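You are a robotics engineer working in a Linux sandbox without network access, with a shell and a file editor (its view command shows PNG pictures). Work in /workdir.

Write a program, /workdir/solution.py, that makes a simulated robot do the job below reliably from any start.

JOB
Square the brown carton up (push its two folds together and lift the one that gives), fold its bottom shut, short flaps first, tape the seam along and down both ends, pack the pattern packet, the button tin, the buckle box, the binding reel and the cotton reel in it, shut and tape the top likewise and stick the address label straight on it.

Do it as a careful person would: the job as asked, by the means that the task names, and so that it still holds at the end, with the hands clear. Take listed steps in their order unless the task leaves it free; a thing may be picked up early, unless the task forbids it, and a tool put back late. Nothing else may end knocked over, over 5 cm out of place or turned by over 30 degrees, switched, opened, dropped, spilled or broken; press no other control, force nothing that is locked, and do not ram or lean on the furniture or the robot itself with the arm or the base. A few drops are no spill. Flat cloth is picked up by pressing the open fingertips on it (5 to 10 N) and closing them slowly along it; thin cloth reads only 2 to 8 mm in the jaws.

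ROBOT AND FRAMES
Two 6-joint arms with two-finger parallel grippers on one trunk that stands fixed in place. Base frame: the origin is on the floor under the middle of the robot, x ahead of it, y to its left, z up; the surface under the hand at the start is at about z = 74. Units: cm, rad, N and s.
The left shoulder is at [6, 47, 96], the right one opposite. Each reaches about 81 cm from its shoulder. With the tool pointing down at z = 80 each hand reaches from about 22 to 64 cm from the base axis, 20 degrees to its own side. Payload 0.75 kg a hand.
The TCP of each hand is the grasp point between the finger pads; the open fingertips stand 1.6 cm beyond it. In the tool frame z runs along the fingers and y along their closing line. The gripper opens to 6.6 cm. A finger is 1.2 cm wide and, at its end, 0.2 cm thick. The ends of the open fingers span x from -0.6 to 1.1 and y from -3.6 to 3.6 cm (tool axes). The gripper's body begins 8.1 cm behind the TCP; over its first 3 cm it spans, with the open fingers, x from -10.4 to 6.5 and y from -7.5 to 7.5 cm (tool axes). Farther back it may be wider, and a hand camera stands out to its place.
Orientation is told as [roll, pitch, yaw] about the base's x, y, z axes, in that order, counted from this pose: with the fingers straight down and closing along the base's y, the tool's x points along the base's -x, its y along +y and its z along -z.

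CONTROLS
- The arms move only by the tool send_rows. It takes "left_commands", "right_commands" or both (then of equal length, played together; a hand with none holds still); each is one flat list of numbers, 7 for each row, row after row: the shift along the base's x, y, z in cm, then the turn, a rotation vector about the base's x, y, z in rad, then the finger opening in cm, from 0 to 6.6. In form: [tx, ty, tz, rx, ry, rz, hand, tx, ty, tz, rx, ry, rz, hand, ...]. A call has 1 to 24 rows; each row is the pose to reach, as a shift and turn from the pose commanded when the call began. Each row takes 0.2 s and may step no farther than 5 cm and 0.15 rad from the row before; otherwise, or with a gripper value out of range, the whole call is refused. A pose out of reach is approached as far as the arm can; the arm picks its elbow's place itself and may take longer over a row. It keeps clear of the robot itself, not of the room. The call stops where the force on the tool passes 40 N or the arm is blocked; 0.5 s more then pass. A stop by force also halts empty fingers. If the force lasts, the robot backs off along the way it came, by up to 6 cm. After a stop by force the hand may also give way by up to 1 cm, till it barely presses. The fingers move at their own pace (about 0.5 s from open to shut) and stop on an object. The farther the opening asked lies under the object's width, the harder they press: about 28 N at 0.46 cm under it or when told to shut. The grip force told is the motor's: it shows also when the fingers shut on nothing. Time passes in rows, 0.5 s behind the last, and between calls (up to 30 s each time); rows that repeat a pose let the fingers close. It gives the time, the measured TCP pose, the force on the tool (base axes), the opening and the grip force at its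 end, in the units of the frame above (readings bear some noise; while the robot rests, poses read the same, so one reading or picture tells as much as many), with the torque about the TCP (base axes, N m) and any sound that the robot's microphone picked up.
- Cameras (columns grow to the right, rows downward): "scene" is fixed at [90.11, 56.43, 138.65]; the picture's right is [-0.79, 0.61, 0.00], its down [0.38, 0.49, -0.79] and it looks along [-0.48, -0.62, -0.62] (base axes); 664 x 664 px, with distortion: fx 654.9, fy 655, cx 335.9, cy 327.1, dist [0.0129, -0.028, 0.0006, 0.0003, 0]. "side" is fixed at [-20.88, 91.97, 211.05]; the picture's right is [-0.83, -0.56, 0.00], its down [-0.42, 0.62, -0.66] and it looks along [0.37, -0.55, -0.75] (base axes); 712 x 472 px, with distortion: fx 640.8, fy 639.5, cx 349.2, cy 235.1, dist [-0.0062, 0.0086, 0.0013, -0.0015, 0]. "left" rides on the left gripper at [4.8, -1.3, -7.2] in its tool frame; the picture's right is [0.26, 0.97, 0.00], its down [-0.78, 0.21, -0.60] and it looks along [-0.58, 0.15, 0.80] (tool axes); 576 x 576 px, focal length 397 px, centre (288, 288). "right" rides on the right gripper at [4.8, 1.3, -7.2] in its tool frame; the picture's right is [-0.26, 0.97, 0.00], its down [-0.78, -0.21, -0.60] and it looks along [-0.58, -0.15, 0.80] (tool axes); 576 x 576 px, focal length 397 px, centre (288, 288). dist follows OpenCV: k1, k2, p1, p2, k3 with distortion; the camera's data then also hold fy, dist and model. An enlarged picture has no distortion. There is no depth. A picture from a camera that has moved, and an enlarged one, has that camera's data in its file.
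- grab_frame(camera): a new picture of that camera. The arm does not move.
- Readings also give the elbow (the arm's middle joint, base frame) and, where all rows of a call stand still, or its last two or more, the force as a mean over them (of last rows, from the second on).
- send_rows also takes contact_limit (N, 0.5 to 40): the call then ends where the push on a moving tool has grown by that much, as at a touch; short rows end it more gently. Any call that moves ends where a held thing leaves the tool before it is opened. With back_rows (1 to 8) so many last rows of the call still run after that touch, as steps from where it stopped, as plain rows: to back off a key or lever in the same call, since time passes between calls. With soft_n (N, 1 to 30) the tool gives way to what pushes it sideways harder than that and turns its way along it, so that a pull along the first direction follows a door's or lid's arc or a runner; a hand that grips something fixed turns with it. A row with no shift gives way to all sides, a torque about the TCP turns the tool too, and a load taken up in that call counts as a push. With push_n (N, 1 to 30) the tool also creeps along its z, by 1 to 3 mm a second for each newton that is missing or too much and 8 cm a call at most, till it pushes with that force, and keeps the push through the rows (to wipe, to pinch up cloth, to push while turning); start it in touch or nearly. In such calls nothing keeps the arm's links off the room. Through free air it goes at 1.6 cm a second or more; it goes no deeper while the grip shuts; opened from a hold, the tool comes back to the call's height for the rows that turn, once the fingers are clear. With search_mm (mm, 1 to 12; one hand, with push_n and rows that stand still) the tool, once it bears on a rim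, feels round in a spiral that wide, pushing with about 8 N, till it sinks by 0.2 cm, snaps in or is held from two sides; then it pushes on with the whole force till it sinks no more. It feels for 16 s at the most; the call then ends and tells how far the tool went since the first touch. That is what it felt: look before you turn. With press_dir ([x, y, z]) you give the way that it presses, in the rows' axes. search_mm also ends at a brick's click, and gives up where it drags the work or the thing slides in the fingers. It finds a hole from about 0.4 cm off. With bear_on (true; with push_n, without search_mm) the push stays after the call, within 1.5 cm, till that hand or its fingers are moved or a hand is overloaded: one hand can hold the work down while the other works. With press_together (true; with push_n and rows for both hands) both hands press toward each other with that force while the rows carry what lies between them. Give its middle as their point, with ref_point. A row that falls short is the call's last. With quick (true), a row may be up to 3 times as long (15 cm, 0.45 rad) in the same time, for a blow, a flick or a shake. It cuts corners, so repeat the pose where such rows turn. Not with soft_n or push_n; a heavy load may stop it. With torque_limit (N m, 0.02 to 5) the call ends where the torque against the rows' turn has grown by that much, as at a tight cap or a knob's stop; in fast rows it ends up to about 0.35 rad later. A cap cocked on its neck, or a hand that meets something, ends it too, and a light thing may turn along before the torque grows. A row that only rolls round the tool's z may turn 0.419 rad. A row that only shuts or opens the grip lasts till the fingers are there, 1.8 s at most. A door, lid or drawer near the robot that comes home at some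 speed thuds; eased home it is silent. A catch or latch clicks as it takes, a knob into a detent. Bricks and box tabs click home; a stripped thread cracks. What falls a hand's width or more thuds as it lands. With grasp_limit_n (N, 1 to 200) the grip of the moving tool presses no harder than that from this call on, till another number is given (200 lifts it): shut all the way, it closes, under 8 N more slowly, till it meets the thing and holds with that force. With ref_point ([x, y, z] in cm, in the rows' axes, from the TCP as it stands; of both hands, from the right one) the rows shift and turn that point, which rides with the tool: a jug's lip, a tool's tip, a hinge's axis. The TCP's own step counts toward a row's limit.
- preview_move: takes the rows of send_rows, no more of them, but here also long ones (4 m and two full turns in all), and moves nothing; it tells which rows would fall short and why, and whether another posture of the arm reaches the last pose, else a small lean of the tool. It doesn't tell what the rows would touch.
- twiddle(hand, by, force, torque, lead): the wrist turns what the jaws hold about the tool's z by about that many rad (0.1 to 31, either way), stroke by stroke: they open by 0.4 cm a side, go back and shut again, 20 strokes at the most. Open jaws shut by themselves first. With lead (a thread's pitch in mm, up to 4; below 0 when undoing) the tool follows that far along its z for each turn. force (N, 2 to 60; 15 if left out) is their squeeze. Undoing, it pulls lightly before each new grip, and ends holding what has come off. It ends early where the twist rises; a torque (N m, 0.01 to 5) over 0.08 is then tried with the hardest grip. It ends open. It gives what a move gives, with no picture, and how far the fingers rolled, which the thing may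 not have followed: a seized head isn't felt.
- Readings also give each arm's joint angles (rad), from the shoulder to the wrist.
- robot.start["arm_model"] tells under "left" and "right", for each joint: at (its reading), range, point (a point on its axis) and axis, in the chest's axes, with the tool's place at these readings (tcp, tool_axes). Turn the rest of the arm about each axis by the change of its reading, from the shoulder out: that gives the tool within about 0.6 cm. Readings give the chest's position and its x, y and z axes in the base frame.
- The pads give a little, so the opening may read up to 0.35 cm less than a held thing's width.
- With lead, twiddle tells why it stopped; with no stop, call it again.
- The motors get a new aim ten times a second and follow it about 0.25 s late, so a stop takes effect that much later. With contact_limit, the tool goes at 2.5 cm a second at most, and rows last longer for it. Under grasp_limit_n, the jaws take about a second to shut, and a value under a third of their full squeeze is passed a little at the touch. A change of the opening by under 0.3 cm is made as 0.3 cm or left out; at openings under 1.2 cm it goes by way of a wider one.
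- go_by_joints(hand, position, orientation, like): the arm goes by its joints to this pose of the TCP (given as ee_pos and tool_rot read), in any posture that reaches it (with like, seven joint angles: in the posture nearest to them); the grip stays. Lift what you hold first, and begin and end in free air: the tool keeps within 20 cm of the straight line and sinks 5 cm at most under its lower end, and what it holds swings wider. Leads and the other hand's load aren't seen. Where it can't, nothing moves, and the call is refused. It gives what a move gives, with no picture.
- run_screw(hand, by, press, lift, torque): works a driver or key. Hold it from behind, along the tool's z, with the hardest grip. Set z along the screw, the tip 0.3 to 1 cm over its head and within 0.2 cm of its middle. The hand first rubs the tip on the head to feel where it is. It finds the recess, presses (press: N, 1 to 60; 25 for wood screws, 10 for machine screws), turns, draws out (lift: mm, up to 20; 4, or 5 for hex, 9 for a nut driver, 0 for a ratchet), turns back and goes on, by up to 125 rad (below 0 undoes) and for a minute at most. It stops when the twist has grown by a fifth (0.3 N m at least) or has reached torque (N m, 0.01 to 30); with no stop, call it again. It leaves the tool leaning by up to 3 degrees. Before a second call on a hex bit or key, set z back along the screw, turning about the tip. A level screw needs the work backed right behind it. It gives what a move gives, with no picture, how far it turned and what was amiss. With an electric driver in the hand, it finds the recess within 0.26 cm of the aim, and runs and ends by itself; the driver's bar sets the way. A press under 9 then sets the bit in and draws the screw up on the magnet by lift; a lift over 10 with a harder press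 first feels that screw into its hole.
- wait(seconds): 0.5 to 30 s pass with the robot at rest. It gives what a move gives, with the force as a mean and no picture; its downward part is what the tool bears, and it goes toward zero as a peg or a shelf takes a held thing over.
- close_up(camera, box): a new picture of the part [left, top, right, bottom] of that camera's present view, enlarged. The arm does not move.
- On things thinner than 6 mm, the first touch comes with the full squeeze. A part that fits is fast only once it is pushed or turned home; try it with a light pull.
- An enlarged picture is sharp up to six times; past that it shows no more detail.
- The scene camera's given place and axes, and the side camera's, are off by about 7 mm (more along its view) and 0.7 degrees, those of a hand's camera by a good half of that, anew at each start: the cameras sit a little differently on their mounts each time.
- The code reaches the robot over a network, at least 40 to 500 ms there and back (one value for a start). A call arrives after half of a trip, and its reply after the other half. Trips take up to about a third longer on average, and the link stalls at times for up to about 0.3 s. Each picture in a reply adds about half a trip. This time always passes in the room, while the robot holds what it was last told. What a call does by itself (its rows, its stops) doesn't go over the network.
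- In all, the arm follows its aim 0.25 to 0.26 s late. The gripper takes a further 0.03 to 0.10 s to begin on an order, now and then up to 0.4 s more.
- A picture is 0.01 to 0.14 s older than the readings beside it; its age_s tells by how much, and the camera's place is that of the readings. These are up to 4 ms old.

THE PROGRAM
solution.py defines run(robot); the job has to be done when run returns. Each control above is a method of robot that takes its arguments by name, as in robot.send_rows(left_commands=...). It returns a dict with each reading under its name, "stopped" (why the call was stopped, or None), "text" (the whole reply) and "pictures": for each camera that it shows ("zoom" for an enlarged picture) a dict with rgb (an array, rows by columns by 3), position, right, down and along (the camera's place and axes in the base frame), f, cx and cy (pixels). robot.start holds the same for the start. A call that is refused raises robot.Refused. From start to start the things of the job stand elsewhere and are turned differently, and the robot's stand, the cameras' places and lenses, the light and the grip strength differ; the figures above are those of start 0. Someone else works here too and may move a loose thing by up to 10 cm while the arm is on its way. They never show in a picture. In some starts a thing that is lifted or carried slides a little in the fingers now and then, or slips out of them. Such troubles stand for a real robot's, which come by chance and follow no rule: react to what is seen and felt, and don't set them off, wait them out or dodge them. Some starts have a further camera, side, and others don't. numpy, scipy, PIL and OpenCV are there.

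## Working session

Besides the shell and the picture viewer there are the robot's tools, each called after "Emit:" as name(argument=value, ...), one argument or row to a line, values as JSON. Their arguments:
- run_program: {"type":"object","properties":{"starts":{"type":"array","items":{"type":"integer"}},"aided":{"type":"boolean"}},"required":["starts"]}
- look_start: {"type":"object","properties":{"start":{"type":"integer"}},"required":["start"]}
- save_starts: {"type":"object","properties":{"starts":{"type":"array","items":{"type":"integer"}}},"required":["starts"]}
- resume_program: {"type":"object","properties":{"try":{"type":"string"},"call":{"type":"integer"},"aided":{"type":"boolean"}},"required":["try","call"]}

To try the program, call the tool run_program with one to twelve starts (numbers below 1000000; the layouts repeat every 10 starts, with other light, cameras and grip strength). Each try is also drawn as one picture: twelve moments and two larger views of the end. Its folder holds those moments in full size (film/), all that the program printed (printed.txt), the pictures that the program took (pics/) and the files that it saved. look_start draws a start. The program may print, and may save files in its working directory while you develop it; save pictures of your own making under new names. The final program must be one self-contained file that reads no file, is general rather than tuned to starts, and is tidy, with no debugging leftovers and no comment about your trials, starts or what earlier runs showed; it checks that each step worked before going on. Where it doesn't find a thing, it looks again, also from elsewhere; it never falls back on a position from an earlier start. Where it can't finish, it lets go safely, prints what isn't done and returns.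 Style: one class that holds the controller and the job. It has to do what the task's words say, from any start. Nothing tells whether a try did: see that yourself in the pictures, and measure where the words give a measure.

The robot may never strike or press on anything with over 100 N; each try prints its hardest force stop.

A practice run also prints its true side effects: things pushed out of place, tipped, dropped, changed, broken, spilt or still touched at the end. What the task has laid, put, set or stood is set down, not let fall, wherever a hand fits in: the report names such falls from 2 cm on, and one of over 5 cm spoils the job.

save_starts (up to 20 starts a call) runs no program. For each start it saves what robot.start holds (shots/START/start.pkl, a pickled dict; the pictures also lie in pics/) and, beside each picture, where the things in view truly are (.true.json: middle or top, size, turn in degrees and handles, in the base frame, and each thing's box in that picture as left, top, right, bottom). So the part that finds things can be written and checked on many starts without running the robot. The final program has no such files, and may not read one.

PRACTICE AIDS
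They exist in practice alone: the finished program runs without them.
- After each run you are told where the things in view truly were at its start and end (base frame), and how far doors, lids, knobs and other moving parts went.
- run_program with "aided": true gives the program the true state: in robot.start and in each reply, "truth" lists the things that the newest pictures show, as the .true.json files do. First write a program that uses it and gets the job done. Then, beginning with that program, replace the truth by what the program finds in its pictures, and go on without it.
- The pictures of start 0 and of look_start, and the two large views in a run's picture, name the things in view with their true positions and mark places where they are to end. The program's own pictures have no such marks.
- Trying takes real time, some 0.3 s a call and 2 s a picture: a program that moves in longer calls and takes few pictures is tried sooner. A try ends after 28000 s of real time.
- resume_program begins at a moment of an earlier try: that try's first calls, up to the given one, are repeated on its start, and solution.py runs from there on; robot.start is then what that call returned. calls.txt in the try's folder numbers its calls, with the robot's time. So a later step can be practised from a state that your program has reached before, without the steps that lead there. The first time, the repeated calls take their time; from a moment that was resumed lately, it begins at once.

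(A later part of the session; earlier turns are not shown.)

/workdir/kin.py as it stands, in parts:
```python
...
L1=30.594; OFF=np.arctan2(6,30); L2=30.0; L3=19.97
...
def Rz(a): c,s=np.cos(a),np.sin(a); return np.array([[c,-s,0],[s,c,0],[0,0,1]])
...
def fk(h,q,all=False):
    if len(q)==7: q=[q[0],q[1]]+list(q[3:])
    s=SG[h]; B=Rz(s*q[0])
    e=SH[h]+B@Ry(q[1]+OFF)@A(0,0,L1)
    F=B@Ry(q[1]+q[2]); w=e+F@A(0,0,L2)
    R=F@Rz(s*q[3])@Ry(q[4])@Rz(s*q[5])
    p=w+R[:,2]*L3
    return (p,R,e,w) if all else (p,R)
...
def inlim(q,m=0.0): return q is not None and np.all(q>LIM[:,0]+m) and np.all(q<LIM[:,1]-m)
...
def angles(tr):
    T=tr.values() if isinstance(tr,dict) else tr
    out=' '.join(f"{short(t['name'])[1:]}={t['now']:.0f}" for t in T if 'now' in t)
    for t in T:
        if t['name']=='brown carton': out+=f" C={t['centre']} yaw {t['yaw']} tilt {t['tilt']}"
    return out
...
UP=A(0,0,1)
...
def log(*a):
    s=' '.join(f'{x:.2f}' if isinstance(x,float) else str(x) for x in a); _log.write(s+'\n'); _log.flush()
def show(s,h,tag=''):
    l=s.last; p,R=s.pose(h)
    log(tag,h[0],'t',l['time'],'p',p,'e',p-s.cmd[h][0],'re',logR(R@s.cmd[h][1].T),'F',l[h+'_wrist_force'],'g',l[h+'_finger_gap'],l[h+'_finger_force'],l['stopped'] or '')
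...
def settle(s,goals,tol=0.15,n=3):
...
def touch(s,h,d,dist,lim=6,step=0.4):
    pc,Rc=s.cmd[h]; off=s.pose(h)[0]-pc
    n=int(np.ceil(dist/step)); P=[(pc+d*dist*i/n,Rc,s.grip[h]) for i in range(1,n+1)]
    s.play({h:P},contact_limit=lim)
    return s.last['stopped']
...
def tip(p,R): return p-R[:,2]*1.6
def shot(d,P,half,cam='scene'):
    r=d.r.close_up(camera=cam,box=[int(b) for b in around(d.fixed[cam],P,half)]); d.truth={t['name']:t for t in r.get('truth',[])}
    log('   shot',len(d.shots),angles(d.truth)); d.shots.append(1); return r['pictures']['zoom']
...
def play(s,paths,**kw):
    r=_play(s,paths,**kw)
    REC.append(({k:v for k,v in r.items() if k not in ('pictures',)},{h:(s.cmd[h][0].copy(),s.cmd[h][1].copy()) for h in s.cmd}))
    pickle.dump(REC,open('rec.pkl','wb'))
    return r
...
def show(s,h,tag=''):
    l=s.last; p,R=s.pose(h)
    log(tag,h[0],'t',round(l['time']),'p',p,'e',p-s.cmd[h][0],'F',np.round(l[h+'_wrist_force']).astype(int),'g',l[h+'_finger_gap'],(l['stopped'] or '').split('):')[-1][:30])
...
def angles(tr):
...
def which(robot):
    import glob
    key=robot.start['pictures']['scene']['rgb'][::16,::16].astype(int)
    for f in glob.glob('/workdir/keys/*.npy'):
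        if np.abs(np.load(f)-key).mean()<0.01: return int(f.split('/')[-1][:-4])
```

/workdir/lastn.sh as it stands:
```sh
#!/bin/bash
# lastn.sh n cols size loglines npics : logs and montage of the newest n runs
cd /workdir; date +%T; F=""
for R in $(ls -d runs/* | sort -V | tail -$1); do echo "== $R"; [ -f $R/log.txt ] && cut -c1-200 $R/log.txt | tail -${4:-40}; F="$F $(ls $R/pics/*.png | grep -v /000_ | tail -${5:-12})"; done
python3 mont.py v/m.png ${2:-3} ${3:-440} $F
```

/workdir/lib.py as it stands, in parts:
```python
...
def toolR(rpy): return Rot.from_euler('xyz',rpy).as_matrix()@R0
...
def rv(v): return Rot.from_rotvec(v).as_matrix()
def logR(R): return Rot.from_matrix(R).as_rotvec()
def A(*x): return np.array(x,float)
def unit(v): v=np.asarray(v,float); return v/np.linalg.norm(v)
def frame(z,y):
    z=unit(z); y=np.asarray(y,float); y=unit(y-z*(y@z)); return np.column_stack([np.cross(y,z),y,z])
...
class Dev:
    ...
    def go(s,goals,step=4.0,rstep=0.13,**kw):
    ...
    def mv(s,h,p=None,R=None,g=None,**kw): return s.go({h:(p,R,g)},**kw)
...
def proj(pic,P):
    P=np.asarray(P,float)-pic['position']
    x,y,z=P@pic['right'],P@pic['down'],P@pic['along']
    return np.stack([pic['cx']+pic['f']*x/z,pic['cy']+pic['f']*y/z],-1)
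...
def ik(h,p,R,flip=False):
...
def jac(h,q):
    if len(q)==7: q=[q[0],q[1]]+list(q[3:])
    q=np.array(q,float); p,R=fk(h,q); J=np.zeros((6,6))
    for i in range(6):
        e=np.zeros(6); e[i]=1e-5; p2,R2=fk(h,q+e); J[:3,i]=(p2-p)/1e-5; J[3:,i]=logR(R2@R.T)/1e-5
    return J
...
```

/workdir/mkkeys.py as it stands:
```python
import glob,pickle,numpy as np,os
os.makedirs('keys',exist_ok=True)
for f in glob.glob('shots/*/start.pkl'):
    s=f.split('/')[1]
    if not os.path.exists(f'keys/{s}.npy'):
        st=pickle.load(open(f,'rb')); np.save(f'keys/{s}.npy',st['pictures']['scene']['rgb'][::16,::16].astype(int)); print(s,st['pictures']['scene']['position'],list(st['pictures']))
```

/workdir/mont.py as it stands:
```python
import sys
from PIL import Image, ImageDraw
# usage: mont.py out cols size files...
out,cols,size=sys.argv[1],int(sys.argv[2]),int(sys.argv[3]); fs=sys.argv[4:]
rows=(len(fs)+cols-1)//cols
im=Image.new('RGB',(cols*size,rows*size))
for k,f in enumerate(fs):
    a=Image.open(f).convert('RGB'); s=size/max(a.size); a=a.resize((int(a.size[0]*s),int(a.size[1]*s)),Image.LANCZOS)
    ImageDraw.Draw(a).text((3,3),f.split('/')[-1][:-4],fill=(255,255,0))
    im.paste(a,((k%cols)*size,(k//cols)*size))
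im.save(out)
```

View /workdir/v/m.png

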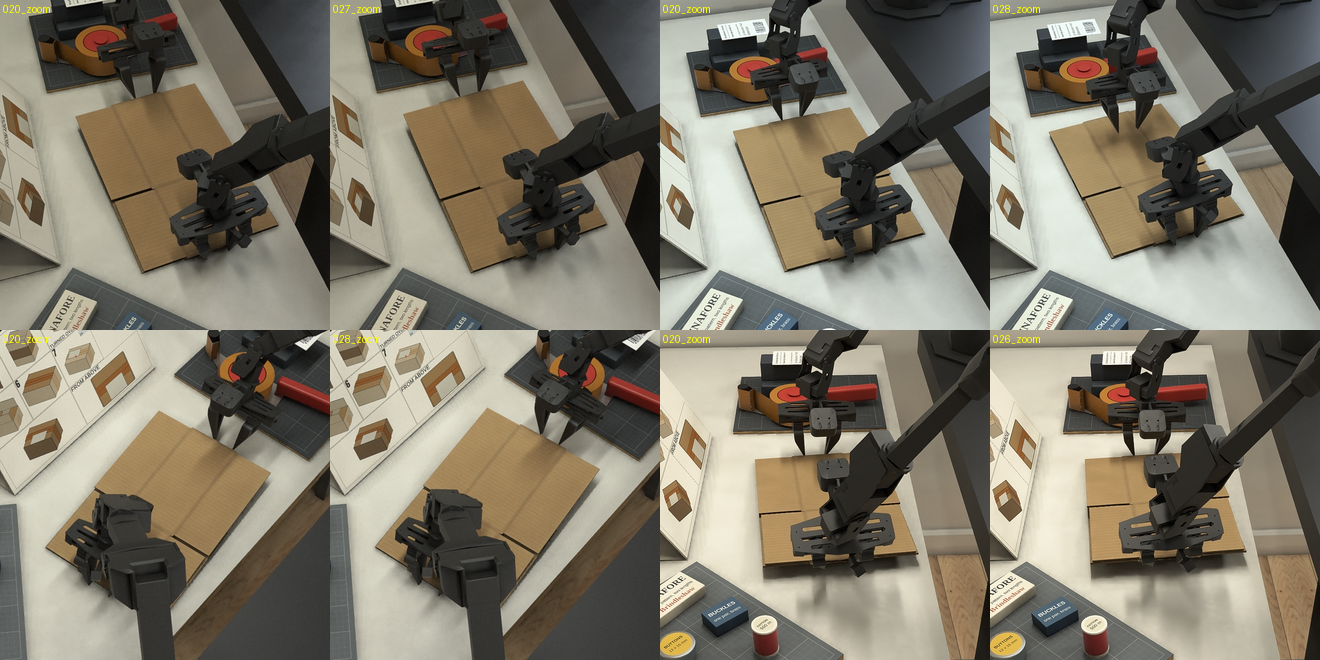

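```bash
cd /workdir; cat > fitk.py <<'EOF'
from lib import *
import sys
from scipy.optimize import least_squares
D=[]
for f in sys.argv[1:]:
    for r,cmd in pickle.load(open(f,'rb')):
        for h in ('left','right'):
            q=np.array(r[h+'_joint angles']); q=np.r_[q[:2],q[3:]]
            pm,Rm=np.array(r[h+'_ee_pos']),toolR(r[h+'_tool_rot'])
            qc=ik(h,*cmd[h]); qm=ik(h,pm,Rm)
            if qc is None or qm is None: continue
            dq=qc-qm
            if np.linalg.norm(cmd[h][0]-pm)<0.01 or np.abs(dq).max()>0.5: continue
            J=jac(h,q); J[:3]/=100
            F=np.array(r[h+'_wrist_force']); T=np.array(r[h+'_ft_torque'])
            D.append((h,f,r['time'],dq,J,F,T))
print(len(D))
for h,f,t,dq,J,F,T in D:
    if f.endswith('33/rec.pkl') and t>17: print(h[0],t,(dq*1000).round(0),-J[:3].T@F,-J[3:].T@T)
EOF
python3 fitk.py runs/009*/rec.pkl
```

```text
138
l 19.0 [-1.  0.  1.  6. -0. -5.] [ 0.05  0.14 -0.1   0.02 -0.06  0.  ] [0.01 0.   0.   0.02 0.05 0.  ]
l 20.4 [  7.   9. -12.  -1.  -2.  12.] [ 0.02 -0.05 -1.59  0.32 -0.52  0.  ] [-0.09 -0.02 -0.02  0.07 -0.07  0.06]
r 20.4 [  9.  13. -14.  -2.  -9.   7.] [-0.1  -0.14 -2.34 -0.03 -1.59  0.  ] [-0.06  0.05  0.05  0.07  0.05  0.06]
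l 21.6 [  8.  10. -13.  -3.  -1.  13.] [-0.18 -0.28 -2.41  0.46 -0.82  0.  ] [-0.05 -0.04 -0.04 -0.01 -0.11  0.  ]
r 21.6 [  8.  10. -10.  -0. -12.   4.] [ 0.72 -0.32 -2.74  0.23 -1.82  0.  ] [-0.03  0.06  0.06  0.01  0.06  0.03]
l 22.7 [ 24.  11. -16.   9.  -5.   9.] [ 1.14  0.98 -3.77  0.85 -1.18  0.  ] [-0.14 -0.09 -0.09  0.11 -0.12  0.08]
r 22.7 [ 20.  15. -16.   7. -19.   4.] [ 1.57  0.28 -3.5   0.5  -2.61  0.  ] [-0.02  0.13  0.13  0.01  0.13  0.02]
l 23.9 [ 27. -11. -10.  -0.   2.  13.] [ 2.2  -1.24 -1.81  0.64  0.47  0.  ] [-0.15 -0.11 -0.11  0.11 -0.15  0.08]
r 23.9 [ 24.  16. -14.   8. -20.   5.] [ 1.87  1.29 -2.02  0.6  -1.9   0.  ] [-0.04 -0.14 -0.14  0.02 -0.14  0.04]
l 25.5 [ 28. -22.  -7.   6.   6.  14.] [ 2.16 -3.26 -2.63  0.86  0.64  0.  ] [-0.08  0.11  0.11  0.18  0.16  0.16]
r 25.5 [ 29.  12.  -6.   9. -23.   1.] [ 2.28  1.71 -0.88  0.74 -1.23  0.  ] [ 0.05 -0.26 -0.26 -0.1  -0.26 -0.05]
l 27.1 [ 32. -22.  -7.  13.   6.   8.] [ 2.53 -2.8  -2.28  0.88  0.69  0.  ] [-0.07  0.09  0.09  0.14  0.12  0.13]
r 27.1 [ 34.   9.   1.   9. -26.   3.] [2.67 3.87 2.28 0.88 0.27 0.  ] [ 0.01 -0.43 -0.43 -0.14 -0.43 -0.01]
l 28.6 [ 44. -21. -16.  14.   9.  13.] [ 3.09 -3.12 -3.44  1.2   0.45  0.  ] [-0.17  0.07  0.07  0.2   0.03  0.21]
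r 28.6 [ 45.  14. -10.  13. -22.  10.] [ 3.97  1.88 -1.92  1.28 -2.04  0.  ] [-0.18 -0.08 -0.08  0.02 -0.08  0.18]
l 29.8 [ 59. -23. -17.  20.   8.  14.] [ 4.5  -3.58 -4.39  1.62  0.57  0.  ] [-0.19  0.03  0.03  0.23  0.01  0.21]
r 29.8 [ 57.  18. -16.  16. -24.  15.] [ 4.23  0.82 -3.96  1.36 -3.16  0.  ] [-0.24 -0.06 -0.06  0.02 -0.05  0.24]
l 31.0 [ 76. -24. -20.  24.   5.  21.] [ 5.69 -3.72 -4.87  1.89  0.76  0.  ] [-0.33 -0.07 -0.07  0.32 -0.15  0.28]
r 31.0 [ 67.  19. -18.  22. -31.  18.] [ 4.77  2.04 -3.99  1.54 -3.64  0.  ] [-0.39 -0.11 -0.11  0.09 -0.1   0.39]
l 32.1 [ 90. -23. -23.  28.   4.  23.] [ 6.81 -3.43 -5.67  2.2   0.65  0.  ] [-0.32 -0.11 -0.11  0.3  -0.18  0.26]
r 32.1 [ 77.  20. -19.  27. -38.  22.] [ 5.8   1.69 -5.5   1.88 -4.65  0.  ] [-0.48 -0.08 -0.08  0.1  -0.06  0.49]
```

```bash
cd /workdir; cat >> fitk.py <<'EOF'
for i in range(6):
    x=np.array([d[3][i] for d in D]); y=np.array([-(d[4].T@np.r_[d[5],d[6]])[i] for d in D])
    k=(x@y)/(x@x); k2=(y@y)/(x@y); print(i,round(k,1),round(k2,1),'res',np.std(y-k*x).round(2),'range',x.min().round(3),x.max().round(3))
EOF
python3 fitk.py runs/009*/rec.pkl runs/007*/rec.pkl | tail -6
```

```text
0 74.8 77.5 res 0.43 range -0.007 0.101
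1 97.0 154.0 res 0.99 range -0.028 0.027
2 181.4 236.1 res 1.21 range -0.029 0.033
3 45.3 73.4 res 0.48 range -0.033 0.045
4 54.4 212.0 res 1.56 range -0.057 0.012
5 8.2 25.1 res 0.15 range -0.031 0.032
```

```bash
cd /workdir; cat > geo.py <<'EOF'
from lib import *
from PIL import Image
from scipy.optimize import least_squares
def load(f):
    p={k:(np.array(v) if isinstance(v,list) else v) for k,v in json.load(open(f+'.json')).items()}; p['rgb']=np.array(Image.open(f+'.png').convert('RGB')); return p
def ray(pic,uv):
    uv=np.asarray(uv,float); return pic['along']+np.multiply.outer((uv[...,0]-pic['cx'])/pic['f'],pic['right'])+np.multiply.outer((uv[...,1]-pic['cy'])/pic['f'],pic['down'])
def onz(pic,uv,z): d=ray(pic,uv); return pic['position']+d*((z-pic['position'][2])/d[...,2])[...,None]
def moved(pic,x):
    q=dict(pic); R=rv(x[:3]); q['position']=pic['position']+x[3:6]
    for k in ('right','down','along'): q[k]=R@pic[k]
    return q
def pnp(pic,P,uv):
    r=least_squares(lambda x:np.r_[(proj(moved(pic,x),P)-uv).ravel(),x[3:]*1.0],np.zeros(6)); return moved(pic,r.x),r
def rectify(pic,c,yaw,z,hx,hy,s=25):
    ex=A(np.cos(yaw),np.sin(yaw),0); ey=A(-ex[1],ex[0],0)
    X,Y=np.meshgrid(np.arange(-hx,hx,1/s),np.arange(hy,-hy,-1/s))
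    P=A(c[0],c[1],z)+X[...,None]*ex+Y[...,None]*ey; uv=proj(pic,P).astype(np.float32)-0.5
    return cv2.remap(pic['rgb'],uv[...,0],uv[...,1],cv2.INTER_LINEAR)
EOF
python3 - <<'EOF'
from geo import *
pic=load('runs/003_start4/pics/006_right')
a=np.radians(-93); ex=A(np.cos(a),np.sin(a),0); ey=A(-ex[1],ex[0],0); B=A(46.7,-40,74.9)
P=[B+ex*i*13.5+ey*j*16.5 for i,j in ((-1,-1),(1,-1),(-1,1))]+[A(48.9,-46.9,82.4)+ex*i*3.8+ey*j*5.7 for i,j in ((-1,-1),(-1,1),(1,1))]
uv=np.array([(443.5,27.5),(82,125),(457,379),(250,297),(288,403),(206,412)])*0.96
print(proj(pic,np.array(P))-uv)
p2,r=pnp(pic,np.array(P),uv); print(r.x,np.degrees(r.x[:3]),r.fun)
ims=[]
for z in (80.4,79.2,75.1):
    im=rectify(p2,(46.7,-33.8),np.radians(7),z,18,8,30).copy()
    for x in range(-16,17,2): cv2.line(im,(int((x+18)*30),0),(int((x+18)*30),480),(0,255,255) if x==0 else (90,160,160),1)
    for y in range(-6,7,2): cv2.line(im,(0,int((8-y)*30)),(1080,int((8-y)*30)),(0,255,255) if y==0 else (90,160,160),1)
    ims.append(im)
Image.fromarray(np.vstack(ims)).save('v/m.png')
EOF
```

```text
[[-12.6  -11.57]
 [-24.29 -20.53]
 [-20.51  -9.99]
 [-17.22 -10.96]
 [-18.17 -13.57]
 [-16.14 -12.15]]
[-0.01  0.04 -0.03  0.22 -0.17  0.19] [-0.86  2.38 -1.9 ] [-0.2   0.1  -0.81 -0.41 -0.26  1.63  0.07  0.28 -0.44 -1.56  1.85  0.27  0.22 -0.17  0.19]
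```

View /workdir/v/m.png

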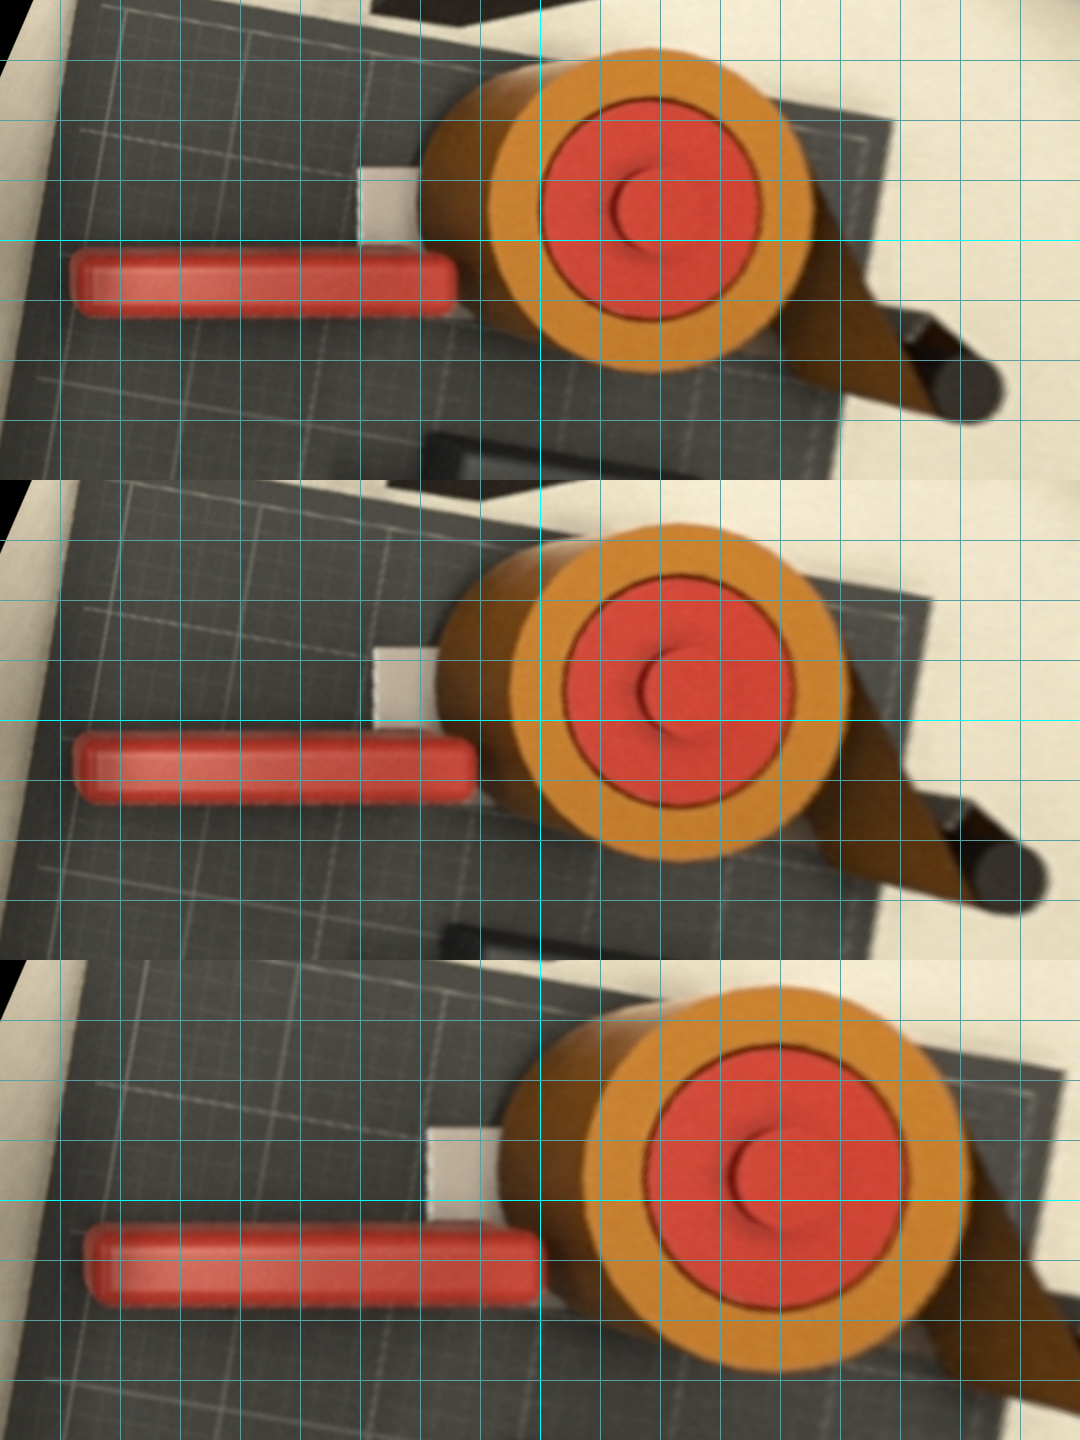

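```bash
cd /workdir; cat >> kin.py <<'EOF'
KP=A(76,150,230,65,100,15)
def q6(s,h):
    q=np.array(s.last[h+'_joint angles']); return np.r_[q[:2],q[3:]]
Dev.q=q6
def ik_near(h,p,R,q0):
    best=None
    for f in (False,True):
        q=ik(h,p,R,f)
        if q is None: return None
        c=np.abs(q-q0).sum()+(0 if inlim(q) else 100)
        if best is None or c<best[0]: best=(c,q)
    return best[1]
def pushed(s,h,p,R,F):
    q=ik_near(h,p,R,s.q(h)); J=jac(h,q); dq=(J[:3].T@F)/100/KP
    return fk(h,q+dq)
Dev.pushed=pushed
def movej(s,goals,speed=1.0):
    Q={}; n=1
    for h,(p,R,g) in goals.items():
        q0=ik_near(h,*s.cmd[h],s.q(h)); q1=ik_near(h,p,R,q0)
        if not inlim(q1): log('movej: bad goal',h,q1)
        Q[h]=(q0,q1,s.grip[h] if g is None else g)
        P=[fk(h,q0+(q1-q0)*a) for a in np.linspace(0,1,21)]
        n=max(n,int(np.ceil(20*max(max(np.linalg.norm(b[0]-a[0])/4.0,np.linalg.norm(logR(b[1]@a[1].T))/0.13) for a,b in zip(P,P[1:]))/speed)))
    return s.play({h:[fk(h,q0+(q1-q0)*i/n)+(g,) for i in range(1,n+1)] for h,(q0,q1,g) in Q.items()})
Dev.movej=movej
def tr(d,name):
    for t in d.last['truth']:
        if t['name']==name: return {k:v for k,v in t.items() if k in ('centre','yaw','tilt','handles','foot_top_z')}
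EOF
cat > exp.py <<'EOF'
def opening(d):
    C=A(43,3.5,74); w=A(1,0,0); v=A(0,1,0); up=UP; g=4
    tl=np.radians(30); RL=frame(-v*np.sin(tl)-up*np.cos(tl),w)
    tr_=np.radians(14); RR=frame(v*np.sin(tr_)-up*np.cos(tr_),-w)
    pl=C+v*13; pr=C-v*27.3
    d.go({'left':(tip(pl+up*10,RL),RL,g),'right':(tip(pr+up*10,RR),RR,g)})
    d.go({'left':(tip(pl+up*1.5,RL),RL,g),'right':(tip(pr+up*1.5,RR),RR,g)})
    for h in ('left','right'):
        d.touch(h,-up,4,lim=6); d.show(h,'touch')
    PL=d.pose('left')[0]-v*1.3; PR=d.pose('right')[0]+v*0.5
    def st(pl,pr,F,step=0.5,RL=RL):
        u=unit(pr-pl)
        d.go({'left':d.pushed('left',pl,RL,u*F)+(None,),'right':d.pushed('right',pr,RR,-u*F)+(None,)},step=step); d.show('left'); d.show('right'); log(angles(d.last['truth']))
    st(PL,PR,5); st(PL,PR,14); st(PL,PR+up*4,14); d.shot(C-v*7+up*5,30)
    st(PL,PR+up*4,22); st(PL,PR+up*4,28); d.shot(C-v*7+up*5,30)
    st(PL,PR+up*4.5+v*0.5,8)
    for th in (30,45,60,75,90):
        t=np.radians(th); st(PL,PR+15*(up*np.sin(t)+v*(1-np.cos(t)))-up*2*max(0,np.sin(t)-0.5),5,step=1)
        if th in (45,90): d.shot(C-v*2+up*5,25)
    d.go({'right':(d.cmd['right'][0]-v*5,None,None),'left':(d.cmd['left'][0]+v*5+up*2,None,None)},step=1); log(angles(d.last['truth']))
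    d.go({'right':(d.cmd['right'][0]-v*8+up*5,None,None),'left':(d.cmd['left'][0]+v*8+up*10,None,None)},step=3); log(angles(d.last['truth']))
    d.last=d.r.wait(seconds=5); d.shot(C-v*2+up*5,25)
def gunframe(c,yaw): return np.array(c),Rz(np.radians(yaw))
def gun(d):
    c,G=gunframe([44.5,-34.1,77.8],7); up=UP
    R=frame(-up,G[:,1]); gp=A(-5.0,-1.7,-0.3); P=c+G@gp
    d.go({'right':(P+up*10,R,6.6),'left':(A(40,25,95),None,None)}); d.settle({'right':(P+up*4,R)}); d.pic('right'); d.settle({'right':(P,R)}); d.show('right')
    d.mv('right',g=0); d.show('right','grip'); d.pic('right'); log(tr(d,'red tape gun'))
    pm,Rm=d.pose('right'); Rg=Rm.T@G; roller=Rm.T@(c+G@A(14.25,-5,0)-pm)
    d.mv('right',P+up*4,step=1); d.show('right','lift'); log(tr(d,'red tape gun'))
    d.mv('right',P+up*18,step=2); d.show('right','lift'); log(tr(d,'red tape gun')); d.pic('right'); d.shot(P+up*15,25)
    def pose(rp,t,lean):
        zg=np.cross(up,t); xg=-up*np.cos(lean)-t*np.sin(lean); Gw=np.column_stack([xg,np.cross(zg,xg),zg]); Rt=Gw@Rg.T
        return rp-Rt@roller,Rt
    t=A(-0.5,0.866,0); s0=A(48,-17,76.4); lean=np.radians(40)
    p,Rt=pose(s0+up*8,t,lean); log(ik('right',p,Rt))
    d.movej({'right':(p,Rt,None)},0.6); d.show('right','upright'); d.pic('right'); d.shot(s0+up*10,20); log(tr(d,'red tape gun'))
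    RL=frame(A(0.2,-0.4,-1),A(1,0,0)); d.go({'left':(tip(A(50,10,78),RL),RL,4)}); d.touch('left',-up,5,lim=6); d.mv('left',d.cmd['left'][0]-up*0.7)
    d.mv('right',pose(s0+up*3,t,lean)[0],step=1); d.shot(s0+up*3,10)
    for k in range(5):
        d.mv('right',d.cmd['right'][0]-up*1,step=0.5); d.show('right','down'); log(tr(d,'red tape gun'))
    d.shot(s0+up*3,10)
    for k in range(4):
        d.mv('right',d.cmd['right'][0]+t*3,step=0.5); d.show('right','roll'); log(tr(d,'red tape gun'))
    d.shot(s0+up*3+t*6,12)
    d.mv('right',d.cmd['right'][0]+up*6,step=0.5); d.show('right','up'); d.shot(s0+up*5+t*6,14)
def run(robot):
    S=which(robot); log('start',S)
    d=Dev(robot); d.fixed=robot.start['pictures']
    {13:opening,3:gun}[S](d)
EOF
cat base.py kin.py > lib.py; cat lib.py exp.py > solution.py
```

```text
(no output)
```

Emit:
run_program(
  starts=[13,3],
  aided=true,
)

```text
start 13: the program ran to its end; ended at 36 s after 23 calls; force stops 0; side effects: none; picture: runs/010_start13/film.png
truly, at the start (base frame, cm): brown carton middle [43.0, 3.5, 74.2], turned -90.0 degrees; pattern packet middle [67.8, 29.9, 75.9], turned -129.0 degrees; brown carton inside top [38.5, 3.5, 81.8], turned -90.0 degrees; button tin middle [64.1, 39.5, 76.1], turned -133.0 degrees; buckle box middle [58.0, 32.9, 76.0], turned -141.0 degrees; binding reel middle [57.9, 45.4, 76.0], turned -133.0 degrees; cotton reel middle [51.7, 38.8, 77.4], turned -133.0 degrees; address label middle [47.5, -45.8, 82.4], turned -90.0 degrees; brown carton back bottom flap middle [34.1, -11.5, 75.1], turned to 0.0 degrees (shut 90.0, open 0.0); brown carton back wall middle [43.0, -11.5, 75.1], turned to 178.0 degrees (shut 90.0, open 0.0); brown carton front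 bottom flap middle [34.1, 3.5, 74.2], turned to 0.0 degrees (shut 90.0, open 0.0); brown carton left bottom flap middle [34.5, 7.0, 74.8], turned to 0.0 degrees (shut 90.0, open 0.0); brown carton left wall middle [43.0, 7.0, 74.8], turned to 2.0 degrees (shut 90.0, open 0.0); brown carton back top flap middle [51.9, -11.5, 75.1], turned to 0.0 degrees (shut 90.0, open 0.0); brown carton front top flap middle [51.9, 3.5, 74.2], turned to 0.0 degrees (shut 90.0, open 0.0); brown carton left top flap middle [51.5, 7.0, 74.8], turned to 0.0 degrees (shut 90.0, open 0.0)
truly, at the end (base frame, cm): brown carton middle [42.7, 2.2, 74.2], turned -88.0 degrees; pattern packet middle [67.8, 29.9, 75.9], turned -129.0 degrees; brown carton inside top [38.2, 2.0, 81.8], turned -88.0 degrees; button tin middle [64.1, 39.5, 76.1], turned -133.0 degrees; buckle box middle [58.0, 32.9, 76.0], turned -141.0 degrees; binding reel middle [57.9, 45.4, 76.0], turned -133.0 degrees; cotton reel middle [51.7, 38.8, 77.4], turned -133.0 degrees; address label middle [47.5, -45.8, 82.4], turned -90.0 degrees; brown carton back wall middle [43.2, -12.8, 75.1], turned to 178.0 degrees (shut 90.0, open 0.0); red tape gun middle [44.7, -32.8, 77.8], turned 10.0 degrees; brown carton back bottom flap middle [34.3, -13.1, 75.1], turned to 0.0 degrees (shut 90.0, open 0.0); brown carton right top flap middle [51.8, -16.0, 74.4], turned to -0.0 degrees (shut 90.0, open 0.0); brown carton back top flap middle [52.1, -12.5, 75.1], turned to 0.0 degrees (shut 90.0, open 0.0); goods board middle [59.9, 37.3, 74.4], turned -133.0 degrees; brown carton left wall middle [42.5, 5.7, 74.8], turned to 2.0 degrees (shut 90.0, open 0.0); brown carton left top flap middle [51.0, 6.0, 74.8], turned to 0.0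 degrees (shut 90.0, open 0.0)
truly, parts that move: brown carton back bottom flap turns from 90 (shut) to 0 (open) degrees: 0 at the start, 0 to 0 on the way, 0 at the end; brown carton back wall turns from 90 (shut) to 0 (open) degrees: 178 at the start, 178 to 178 on the way, 178 at the end; brown carton front bottom flap turns from 90 (shut) to 0 (open) degrees: 0 at the start, 0 to 0 on the way, 0 at the end; brown carton left bottom flap turns from 90 (shut) to 0 (open) degrees: 0 at the start, 0 to 0 on the way, 0 at the end; brown carton left wall turns from 90 (shut) to 0 (open) degrees: 2 at the start, 2 to 2 on the way, 2 at the end; brown carton back top flap turns from 90 (shut) to 0 (open) degrees: 0 at the start, 0 to 0 on the way, 0 at the end; brown carton front top flap turns from 90 (shut) to 0 (open) degrees: 0 at the start, 0 to 0 on the way, 0 at the end; brown carton left top flap turns from 90 (shut) to 0 (open) degrees: 0 at the start, 0 to 0 on the way, 0 at the end

start 3: the program ran to its end; ended at 55 s after 35 calls; force stops 0; side effects: tape gun is still touched; kit carton left is still touched; picture: runs/010_start3/film.png
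truly, at the start (base frame, cm): brown carton middle [43.0, 3.5, 74.2], turned -90.0 degrees; pattern packet middle [67.8, 29.9, 75.9], turned -129.0 degrees; brown carton inside top [38.5, 3.5, 81.8], turned -90.0 degrees; button tin middle [64.1, 39.5, 76.1], turned -133.0 degrees; buckle box middle [58.0, 32.9, 76.0], turned -141.0 degrees; binding reel middle [57.8, 45.4, 76.0], turned -133.0 degrees; cotton reel middle [51.7, 38.8, 77.4], turned -133.0 degrees; address label middle [47.5, -45.8, 82.4], turned -90.0 degrees; brown carton back bottom flap middle [34.1, -11.5, 75.1], turned to 0.0 degrees (shut 90.0, open 0.0); brown carton back wall middle [43.0, -11.5, 75.1], turned to 178.0 degrees (shut 90.0, open 0.0); brown carton front bottom flap middle [34.1, 3.5, 74.2], turned to 0.0 degrees (shut 90.0, open 0.0); brown carton left bottom flap middle [34.5, 7.0, 74.8], turned to 0.0 degrees (shut 90.0, open 0.0); brown carton left wall middle [43.0, 7.0, 74.8], turned to 2.0 degrees (shut 90.0, open 0.0); brown carton back top flap middle [51.9, -11.5, 75.1], turned to 0.0 degrees (shut 90.0, open 0.0); brown carton front top flap middle [51.9, 3.5, 74.2], turned to 0.0 degrees (shut 90.0, open 0.0); brown carton left top flap middle [51.5, 7.0, 74.8], turned to 0.0 degrees (shut 90.0, open 0.0)
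truly, at the end (base frame, cm): brown carton middle [43.2, 3.4, 74.2], turned -91.0 degrees; pattern packet middle [67.8, 29.9, 75.9], turned -129.0 degrees; brown carton inside top [38.8, 3.4, 81.8], turned -91.0 degrees; button tin middle [64.1, 39.5, 76.1], turned -133.0 degrees; buckle box middle [58.0, 32.9, 76.0], turned -141.0 degrees; binding reel middle [57.8, 45.4, 76.0], turned -133.0 degrees; cotton reel middle [51.7, 38.8, 77.4], turned -133.0 degrees; address label middle [47.5, -45.8, 82.4], turned -90.0 degrees; brown carton left top flap middle [51.8, 6.8, 74.8], turned to 0.3 degrees (shut 90.0, open 0.0); brown carton left wall middle [43.3, 6.9, 74.8], turned to 2.0 degrees (shut 90.0, open 0.0); brown carton front top flap middle [52.1, 3.3, 74.2], turned to 0.0 degrees (shut 90.0, open 0.0); red tape gun middle [41.6, 1.1, 92.1], turned -10.0 degrees; brown carton left bottom flap middle [34.8, 7.0, 74.8], turned to 0.0 degrees (shut 90.0, open 0.0); brown carton front bottom flap middle [34.3, 3.4, 74.2], turned to -0.0 degrees (shut 90.0, open 0.0); brown carton back top flap middle [52.0, -11.7, 75.1], turned to 0.5 degrees (shut 90.0, open 0.0); brown carton back wall middle [43.1, -11.6, 75.1], turned to 178.0 degrees (shut 90.0, open 0.0)
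truly, parts that move: brown carton back bottom flap turns from 90 (shut) to 0 (open) degrees: 0 at the start, 0 to 0 on the way, 0 at the end; brown carton back wall turns from 90 (shut) to 0 (open) degrees: 178 at the start, 178 to 178 on the way, 178 at the end; brown carton front bottom flap turns from 90 (shut) to 0 (open) degrees: 0 at the start, 0 to 0 on the way, -0 at the end; brown carton left bottom flap turns from 90 (shut) to 0 (open) degrees: 0 at the start, 0 to 0 on the way, 0 at the end; brown carton left wall turns from 90 (shut) to 0 (open) degrees: 2 at the start, 2 to 2 on the way, 2 at the end; brown carton back top flap turns from 90 (shut) to 0 (open) degrees: 0 at the start, 0 to 0.5 on the way, 0.5 at the end; brown carton front top flap turns from 90 (shut) to 0 (open) degrees: 0 at the start, 0 to 0 on the way, 0 at the end; brown carton left top flap turns from 90 (shut) to 0 (open) degrees: 0 at the start, 0 to 0.3 on the way, 0.3 at the end
```

```bash
cd /workdir; ./lastn.sh 2 4 390 50 11
```

```text
23:50:21
== runs/010_start3
start 3
 r t 7 p [ 39.74 -36.34  77.49] e [-0.14 -0.21  0.91] F [ 0 -2  3] g 6.60 
grip r t 8 p [ 39.7  -36.29  77.44] e [-0.18 -0.16  0.86] F [ 0 -1  4] g 2.17 
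{'centre': [44.8, -33.2, 77.8], 'yaw': 13.0, 'tilt': 0, 'foot_top_z': [74.9, 80.7], 'handles': [[36.1, -37.0, 77.8]]}
lift r t 11 p [ 38.67 -36.63  81.05] e [-1.07 -0.23 -0.45] F [ 0  1 -9] g 2.17 
{'centre': [44.0, -33.8, 80.2], 'yaw': 11.0, 'tilt': 11, 'foot_top_z': [74.1, 86.2], 'handles': [[35.3, -37.2, 82.0]]}
lift r t 13 p [ 39.11 -36.64  94.78] e [-0.63 -0.24 -0.72] F [ 1  1 -8] g 2.15 
{'centre': [44.0, -34.5, 90.9], 'yaw': 6.0, 'tilt': 40, 'foot_top_z': [78.3, 103.4], 'handles': [[37.2, -37.0, 97.0]]}
   shot 0 th=2.0 B[f0 l0] T[l0] C=[43.0, 3.5, 74.2] yaw -90.0 tilt 0
[ 0.96  0.29  2.09 -2.58  0.89 -1.08]
upright r t 26 p [ 43.58  -8.48 101.17] e [ 0.16 -0.13 -0.19] F [ 1  0 -1] g 2.15 
   shot 1 th=2.0 B[f0 b0 l0] T[b0 l0] C=[43.0, 3.5, 74.2] yaw -90.0 tilt 0
{'centre': [47.7, -8.8, 98.3], 'yaw': -9.0, 'tilt': 116, 'foot_top_z': [83.7, 112.9], 'handles': [[39.6, -6.5, 102.7]]}
   shot 2 th=2.0 B[f0 b0 l0] T[f0 l0] C=[43.2, 3.4, 74.2] yaw -90.0 tilt 0
down r t 38 p [43.37 -8.62 94.66] e [-0.05 -0.27 -0.7 ] F [0 0 1] g 2.15 
{'centre': [47.4, -8.9, 91.5], 'yaw': -9.0, 'tilt': 115, 'foot_top_z': [76.7, 106.4], 'handles': [[39.4, -6.7, 96.2]]}
down r t 39 p [43.34 -8.65 93.64] e [-0.08 -0.3  -0.72] F [0 0 0] g 2.15 
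{'centre': [47.3, -8.9, 90.5], 'yaw': -9.0, 'tilt': 115, 'foot_top_z': [75.6, 105.3], 'handles': [[39.4, -6.7, 95.1]]}
down r t 40 p [43.31 -8.66 92.63] e [-0.11 -0.31 -0.73] F [ 0 -1  0] g 2.15 
{'centre': [47.3, -8.9, 89.5], 'yaw': -9.0, 'tilt': 115, 'foot_top_z': [74.6, 104.4], 'handles': [[39.3, -6.7, 94.1]]}
down r t 41 p [43.27 -8.72 92.13] e [-0.15 -0.37 -0.23] F [-2 -3  2] g 2.15 
{'centre': [47.3, -8.9, 89.0], 'yaw': -9.0, 'tilt': 115, 'foot_top_z': [74.3, 103.8], 'handles': [[39.2, -6.8, 93.6]]}
down r t 42 p [43.34 -8.62 91.69] e [-0.08 -0.27  0.33] F [-3 -4  6] g 2.17 
{'centre': [47.4, -8.8, 88.7], 'yaw': -8.0, 'tilt': 116, 'foot_top_z': [74.2, 103.3], 'handles': [[39.3, -6.7, 93.1]]}
   shot 3 th=2.0 B[f-0 b0 l0] T[f0 l0] C=[43.2, 3.4, 74.2] yaw -90.0 tilt 0
roll r t 45 p [42.26 -6.37 91.61] e [ 0.34 -0.62  0.25] F [-2 -6  5] g 2.17 
{'centre': [46.3, -6.7, 88.7], 'yaw': -9.0, 'tilt': 116, 'foot_top_z': [74.2, 103.2], 'handles': [[38.1, -4.5, 93.0]]}
roll r t 47 p [40.74 -3.79 91.57] e [ 0.32 -0.64  0.21] F [-2 -7  4] g 2.17 
{'centre': [44.8, -4.1, 88.7], 'yaw': -9.0, 'tilt': 116, 'foot_top_z': [74.2, 103.2], 'handles': [[36.6, -1.9, 93.0]]}
roll r t 49 p [39.31 -1.14 91.46] e [ 0.39 -0.58  0.1 ] F [-2 -6  5] g 2.17 
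{'centre': [43.4, -1.5, 88.7], 'yaw': -9.0, 'tilt': 117, 'foot_top_z': [74.3, 103.1], 'handles': [[35.1, 0.7, 92.9]]}
roll r t 51 p [37.7   1.6  91.34] e [ 0.28 -0.44 -0.02] F [-1 -8  3] g 2.17 
{'centre': [41.7, 1.2, 88.6], 'yaw': -9.0, 'tilt': 116, 'foot_top_z': [74.2, 103.0], 'handles': [[33.5, 3.4, 92.8]]}
   shot 4 th=2.0 B[f-0 b0 l0] T[f0 b0 l0] C=[43.2, 3.4, 74.2] yaw -91.0 tilt 0
up r t 54 p [37.71  1.62 94.93] e [ 0.29 -0.42 -2.43] F [  3   6 -10] g 2.17 
   shot 5 th=2.0 B[f-0 l0] T[f0 b0 l0] C=[43.2, 3.4, 74.2] yaw -91.0 tilt 0
== runs/010_start13
start 13
touch l t 6 p [42.45 17.45 75.84] e [0. 0. 0.] F [-1  0  2] g 3.99  the force on the tool changed
touch r t 8 p [ 43.04 -23.63  77.14] e [0. 0. 0.] F [ 3  3 -2] g 4.00  the force on the tool changed
 l t 9 p [41.58 15.47 75.85] e [-0.34  0.38 -0.34] F [-3  2  0] g 4.00 
 r t 9 p [ 42.45 -22.61  77.3 ] e [-0.18 -0.59 -0.06] F [-3 -2  0] g 4.00 
th=2.0 B[f0 b0 l0] T[b0 l0] C=[43.0, 3.5, 74.2] yaw -90.0 tilt 0
 l t 11 p [40.9  13.73 76.26] e [ 0.01  0.54 -0.56] F [-2  2 -2] g 4.00 
 r t 11 p [ 41.67 -20.71  77.48] e [-0.13 -0.68 -0.28] F [-2 -2  0] g 4.00 
th=2.0 B[f0 b0 l0] T[b0 l0] C=[42.8, 2.6, 74.2] yaw -88.0 tilt 0
 l t 13 p [40.86 13.57 76.37] e [-0.16  0.44 -0.7 ] F [-1  3 -2] g 4.00 
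 r t 13 p [ 41.32 -20.86  80.85] e [-0.29 -0.76 -0.63] F [ 0 -1 -3] g 4.00 
th=2.0 B[f0 b0 l0] T[b0 l0] C=[42.8, 2.6, 74.2] yaw -88.0 tilt 0
   shot 0 th=2.0 B[f0 b0 l0] T[b0 l0] C=[42.8, 2.6, 74.2] yaw -88.0 tilt 0
 l t 15 p [39.94 11.99 76.78] e [-0.14  0.56 -1.  ] F [ 3 -1 -4] g 4.00 
 r t 15 p [ 40.67 -19.07  81.33] e [-0.02 -0.66 -0.35] F [ 0 -1 -2] g 4.00 
th=2.0 B[f0 b0 l0] T[b0 l0] C=[42.7, 2.2, 74.2] yaw -88.0 tilt 0
 l t 17 p [39.02 10.68 77.33] e [-0.3   0.51 -0.99] F [ 1 -1 -4] g 4.00 
 r t 17 p [ 39.95 -17.76  81.53] e [-0.   -0.59 -0.3 ] F [-2 -1 -2] g 4.00 
th=2.0 B[f0 b0 l0] T[f0 b0 l0] C=[42.7, 2.2, 74.2] yaw -88.0 tilt 0
   shot 1 th=2.0 B[f0 b0 l0] T[f0 b0 l0] C=[42.7, 2.2, 74.2] yaw -88.0 tilt 0
 l t 20 p [41.67 14.1  76.87] e [-0.01 -0.32  0.31] F [ 2 -2  1] g 4.00 
 r t 20 p [ 42.01 -21.14  81.43] e [-0.21 -0.25 -0.39] F [ 3  2 -4] g 4.00 
th=2.0 B[f0 b0 l0] T[b0 l0] C=[42.7, 2.2, 74.2] yaw -88.0 tilt 0
 l t 21 p [42.11 14.71 76.84] e [ 0.09 -0.35  0.48] F [ 0 -1  2] g 4.00 
 r t 21 p [ 42.2  -20.76  83.96] e [-0.26 -0.71 -0.71] F [ 0 -1 -5] g 4.00 
th=2.0 B[b0 l0] T[f0 b0 l0] C=[42.7, 2.2, 74.2] yaw -88.0 tilt 0
 l t 22 p [42.   14.83 76.69] e [-0.07 -0.23  0.26] F [-2  1  2] g 4.00 
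 r t 22 p [ 42.26 -18.4   86.5 ] e [-0.12 -0.7  -0.76] F [ 1 -2 -4] g 4.00 
th=2.0 B[f0 b0 l0] T[f0 b0 l0] C=[42.7, 2.2, 74.2] yaw -88.0 tilt 0
   shot 2 th=2.0 B[f0 b0 l0] T[f0 b0 l0] C=[42.7, 2.2, 74.2] yaw -88.0 tilt 0
 l t 24 p [42.   14.88 76.67] e [-0.13 -0.19  0.18] F [-4  2  2] g 4.00 
 r t 24 p [ 42.44 -15.11  89.38] e [ 0.14 -0.48  0.16] F [-7 -5  0] g 4.00 
th=2.0 B[f0 b0 l0] T[f0 b0 l0] C=[42.7, 2.2, 74.2] yaw -88.0 tilt 0
 l t 25 p [42.   14.96 76.66] e [-0.18 -0.12  0.11] F [-4  1  2] g 4.00 
 r t 25 p [ 42.35 -11.62  90.5 ] e [ 0.13 -0.56  0.11] F [-6 -6  0] g 4.00 
th=2.0 B[f0 b0 l0] T[f0 b0 l0] C=[42.7, 2.2, 74.2] yaw -88.0 tilt 0
 l t 27 p [42.22 14.93 76.69] e [-0.01 -0.17  0.09] F [ 4 -2  0] g 4.00 
 r t 27 p [42.36 -7.75 90.73] e [ 0.22 -0.51  0.03] F [-6 -7  0] g 4.00 
th=2.0 B[f0 b0 l0] T[f0 b0 l0] C=[42.7, 2.2, 74.2] yaw -88.0 tilt 0
   shot 3 th=2.0 B[f0 b0 l0] T[f0 b0 l0] C=[42.7, 2.2, 74.2] yaw -88.0 tilt 0
th=2.0 B[f0 b0 l0] T[f0 b0 l0] C=[42.7, 2.2, 74.2] yaw -88.0 tilt 0
th=2.0 B[b0 l0] T[b0 l0] C=[42.7, 2.2, 74.2] yaw -88.0 tilt 0
   shot 4 th=2.0 B[b0 l0] T[b0 l0] C=[42.7, 2.2, 74.2] yaw -88.0 tilt 0
```

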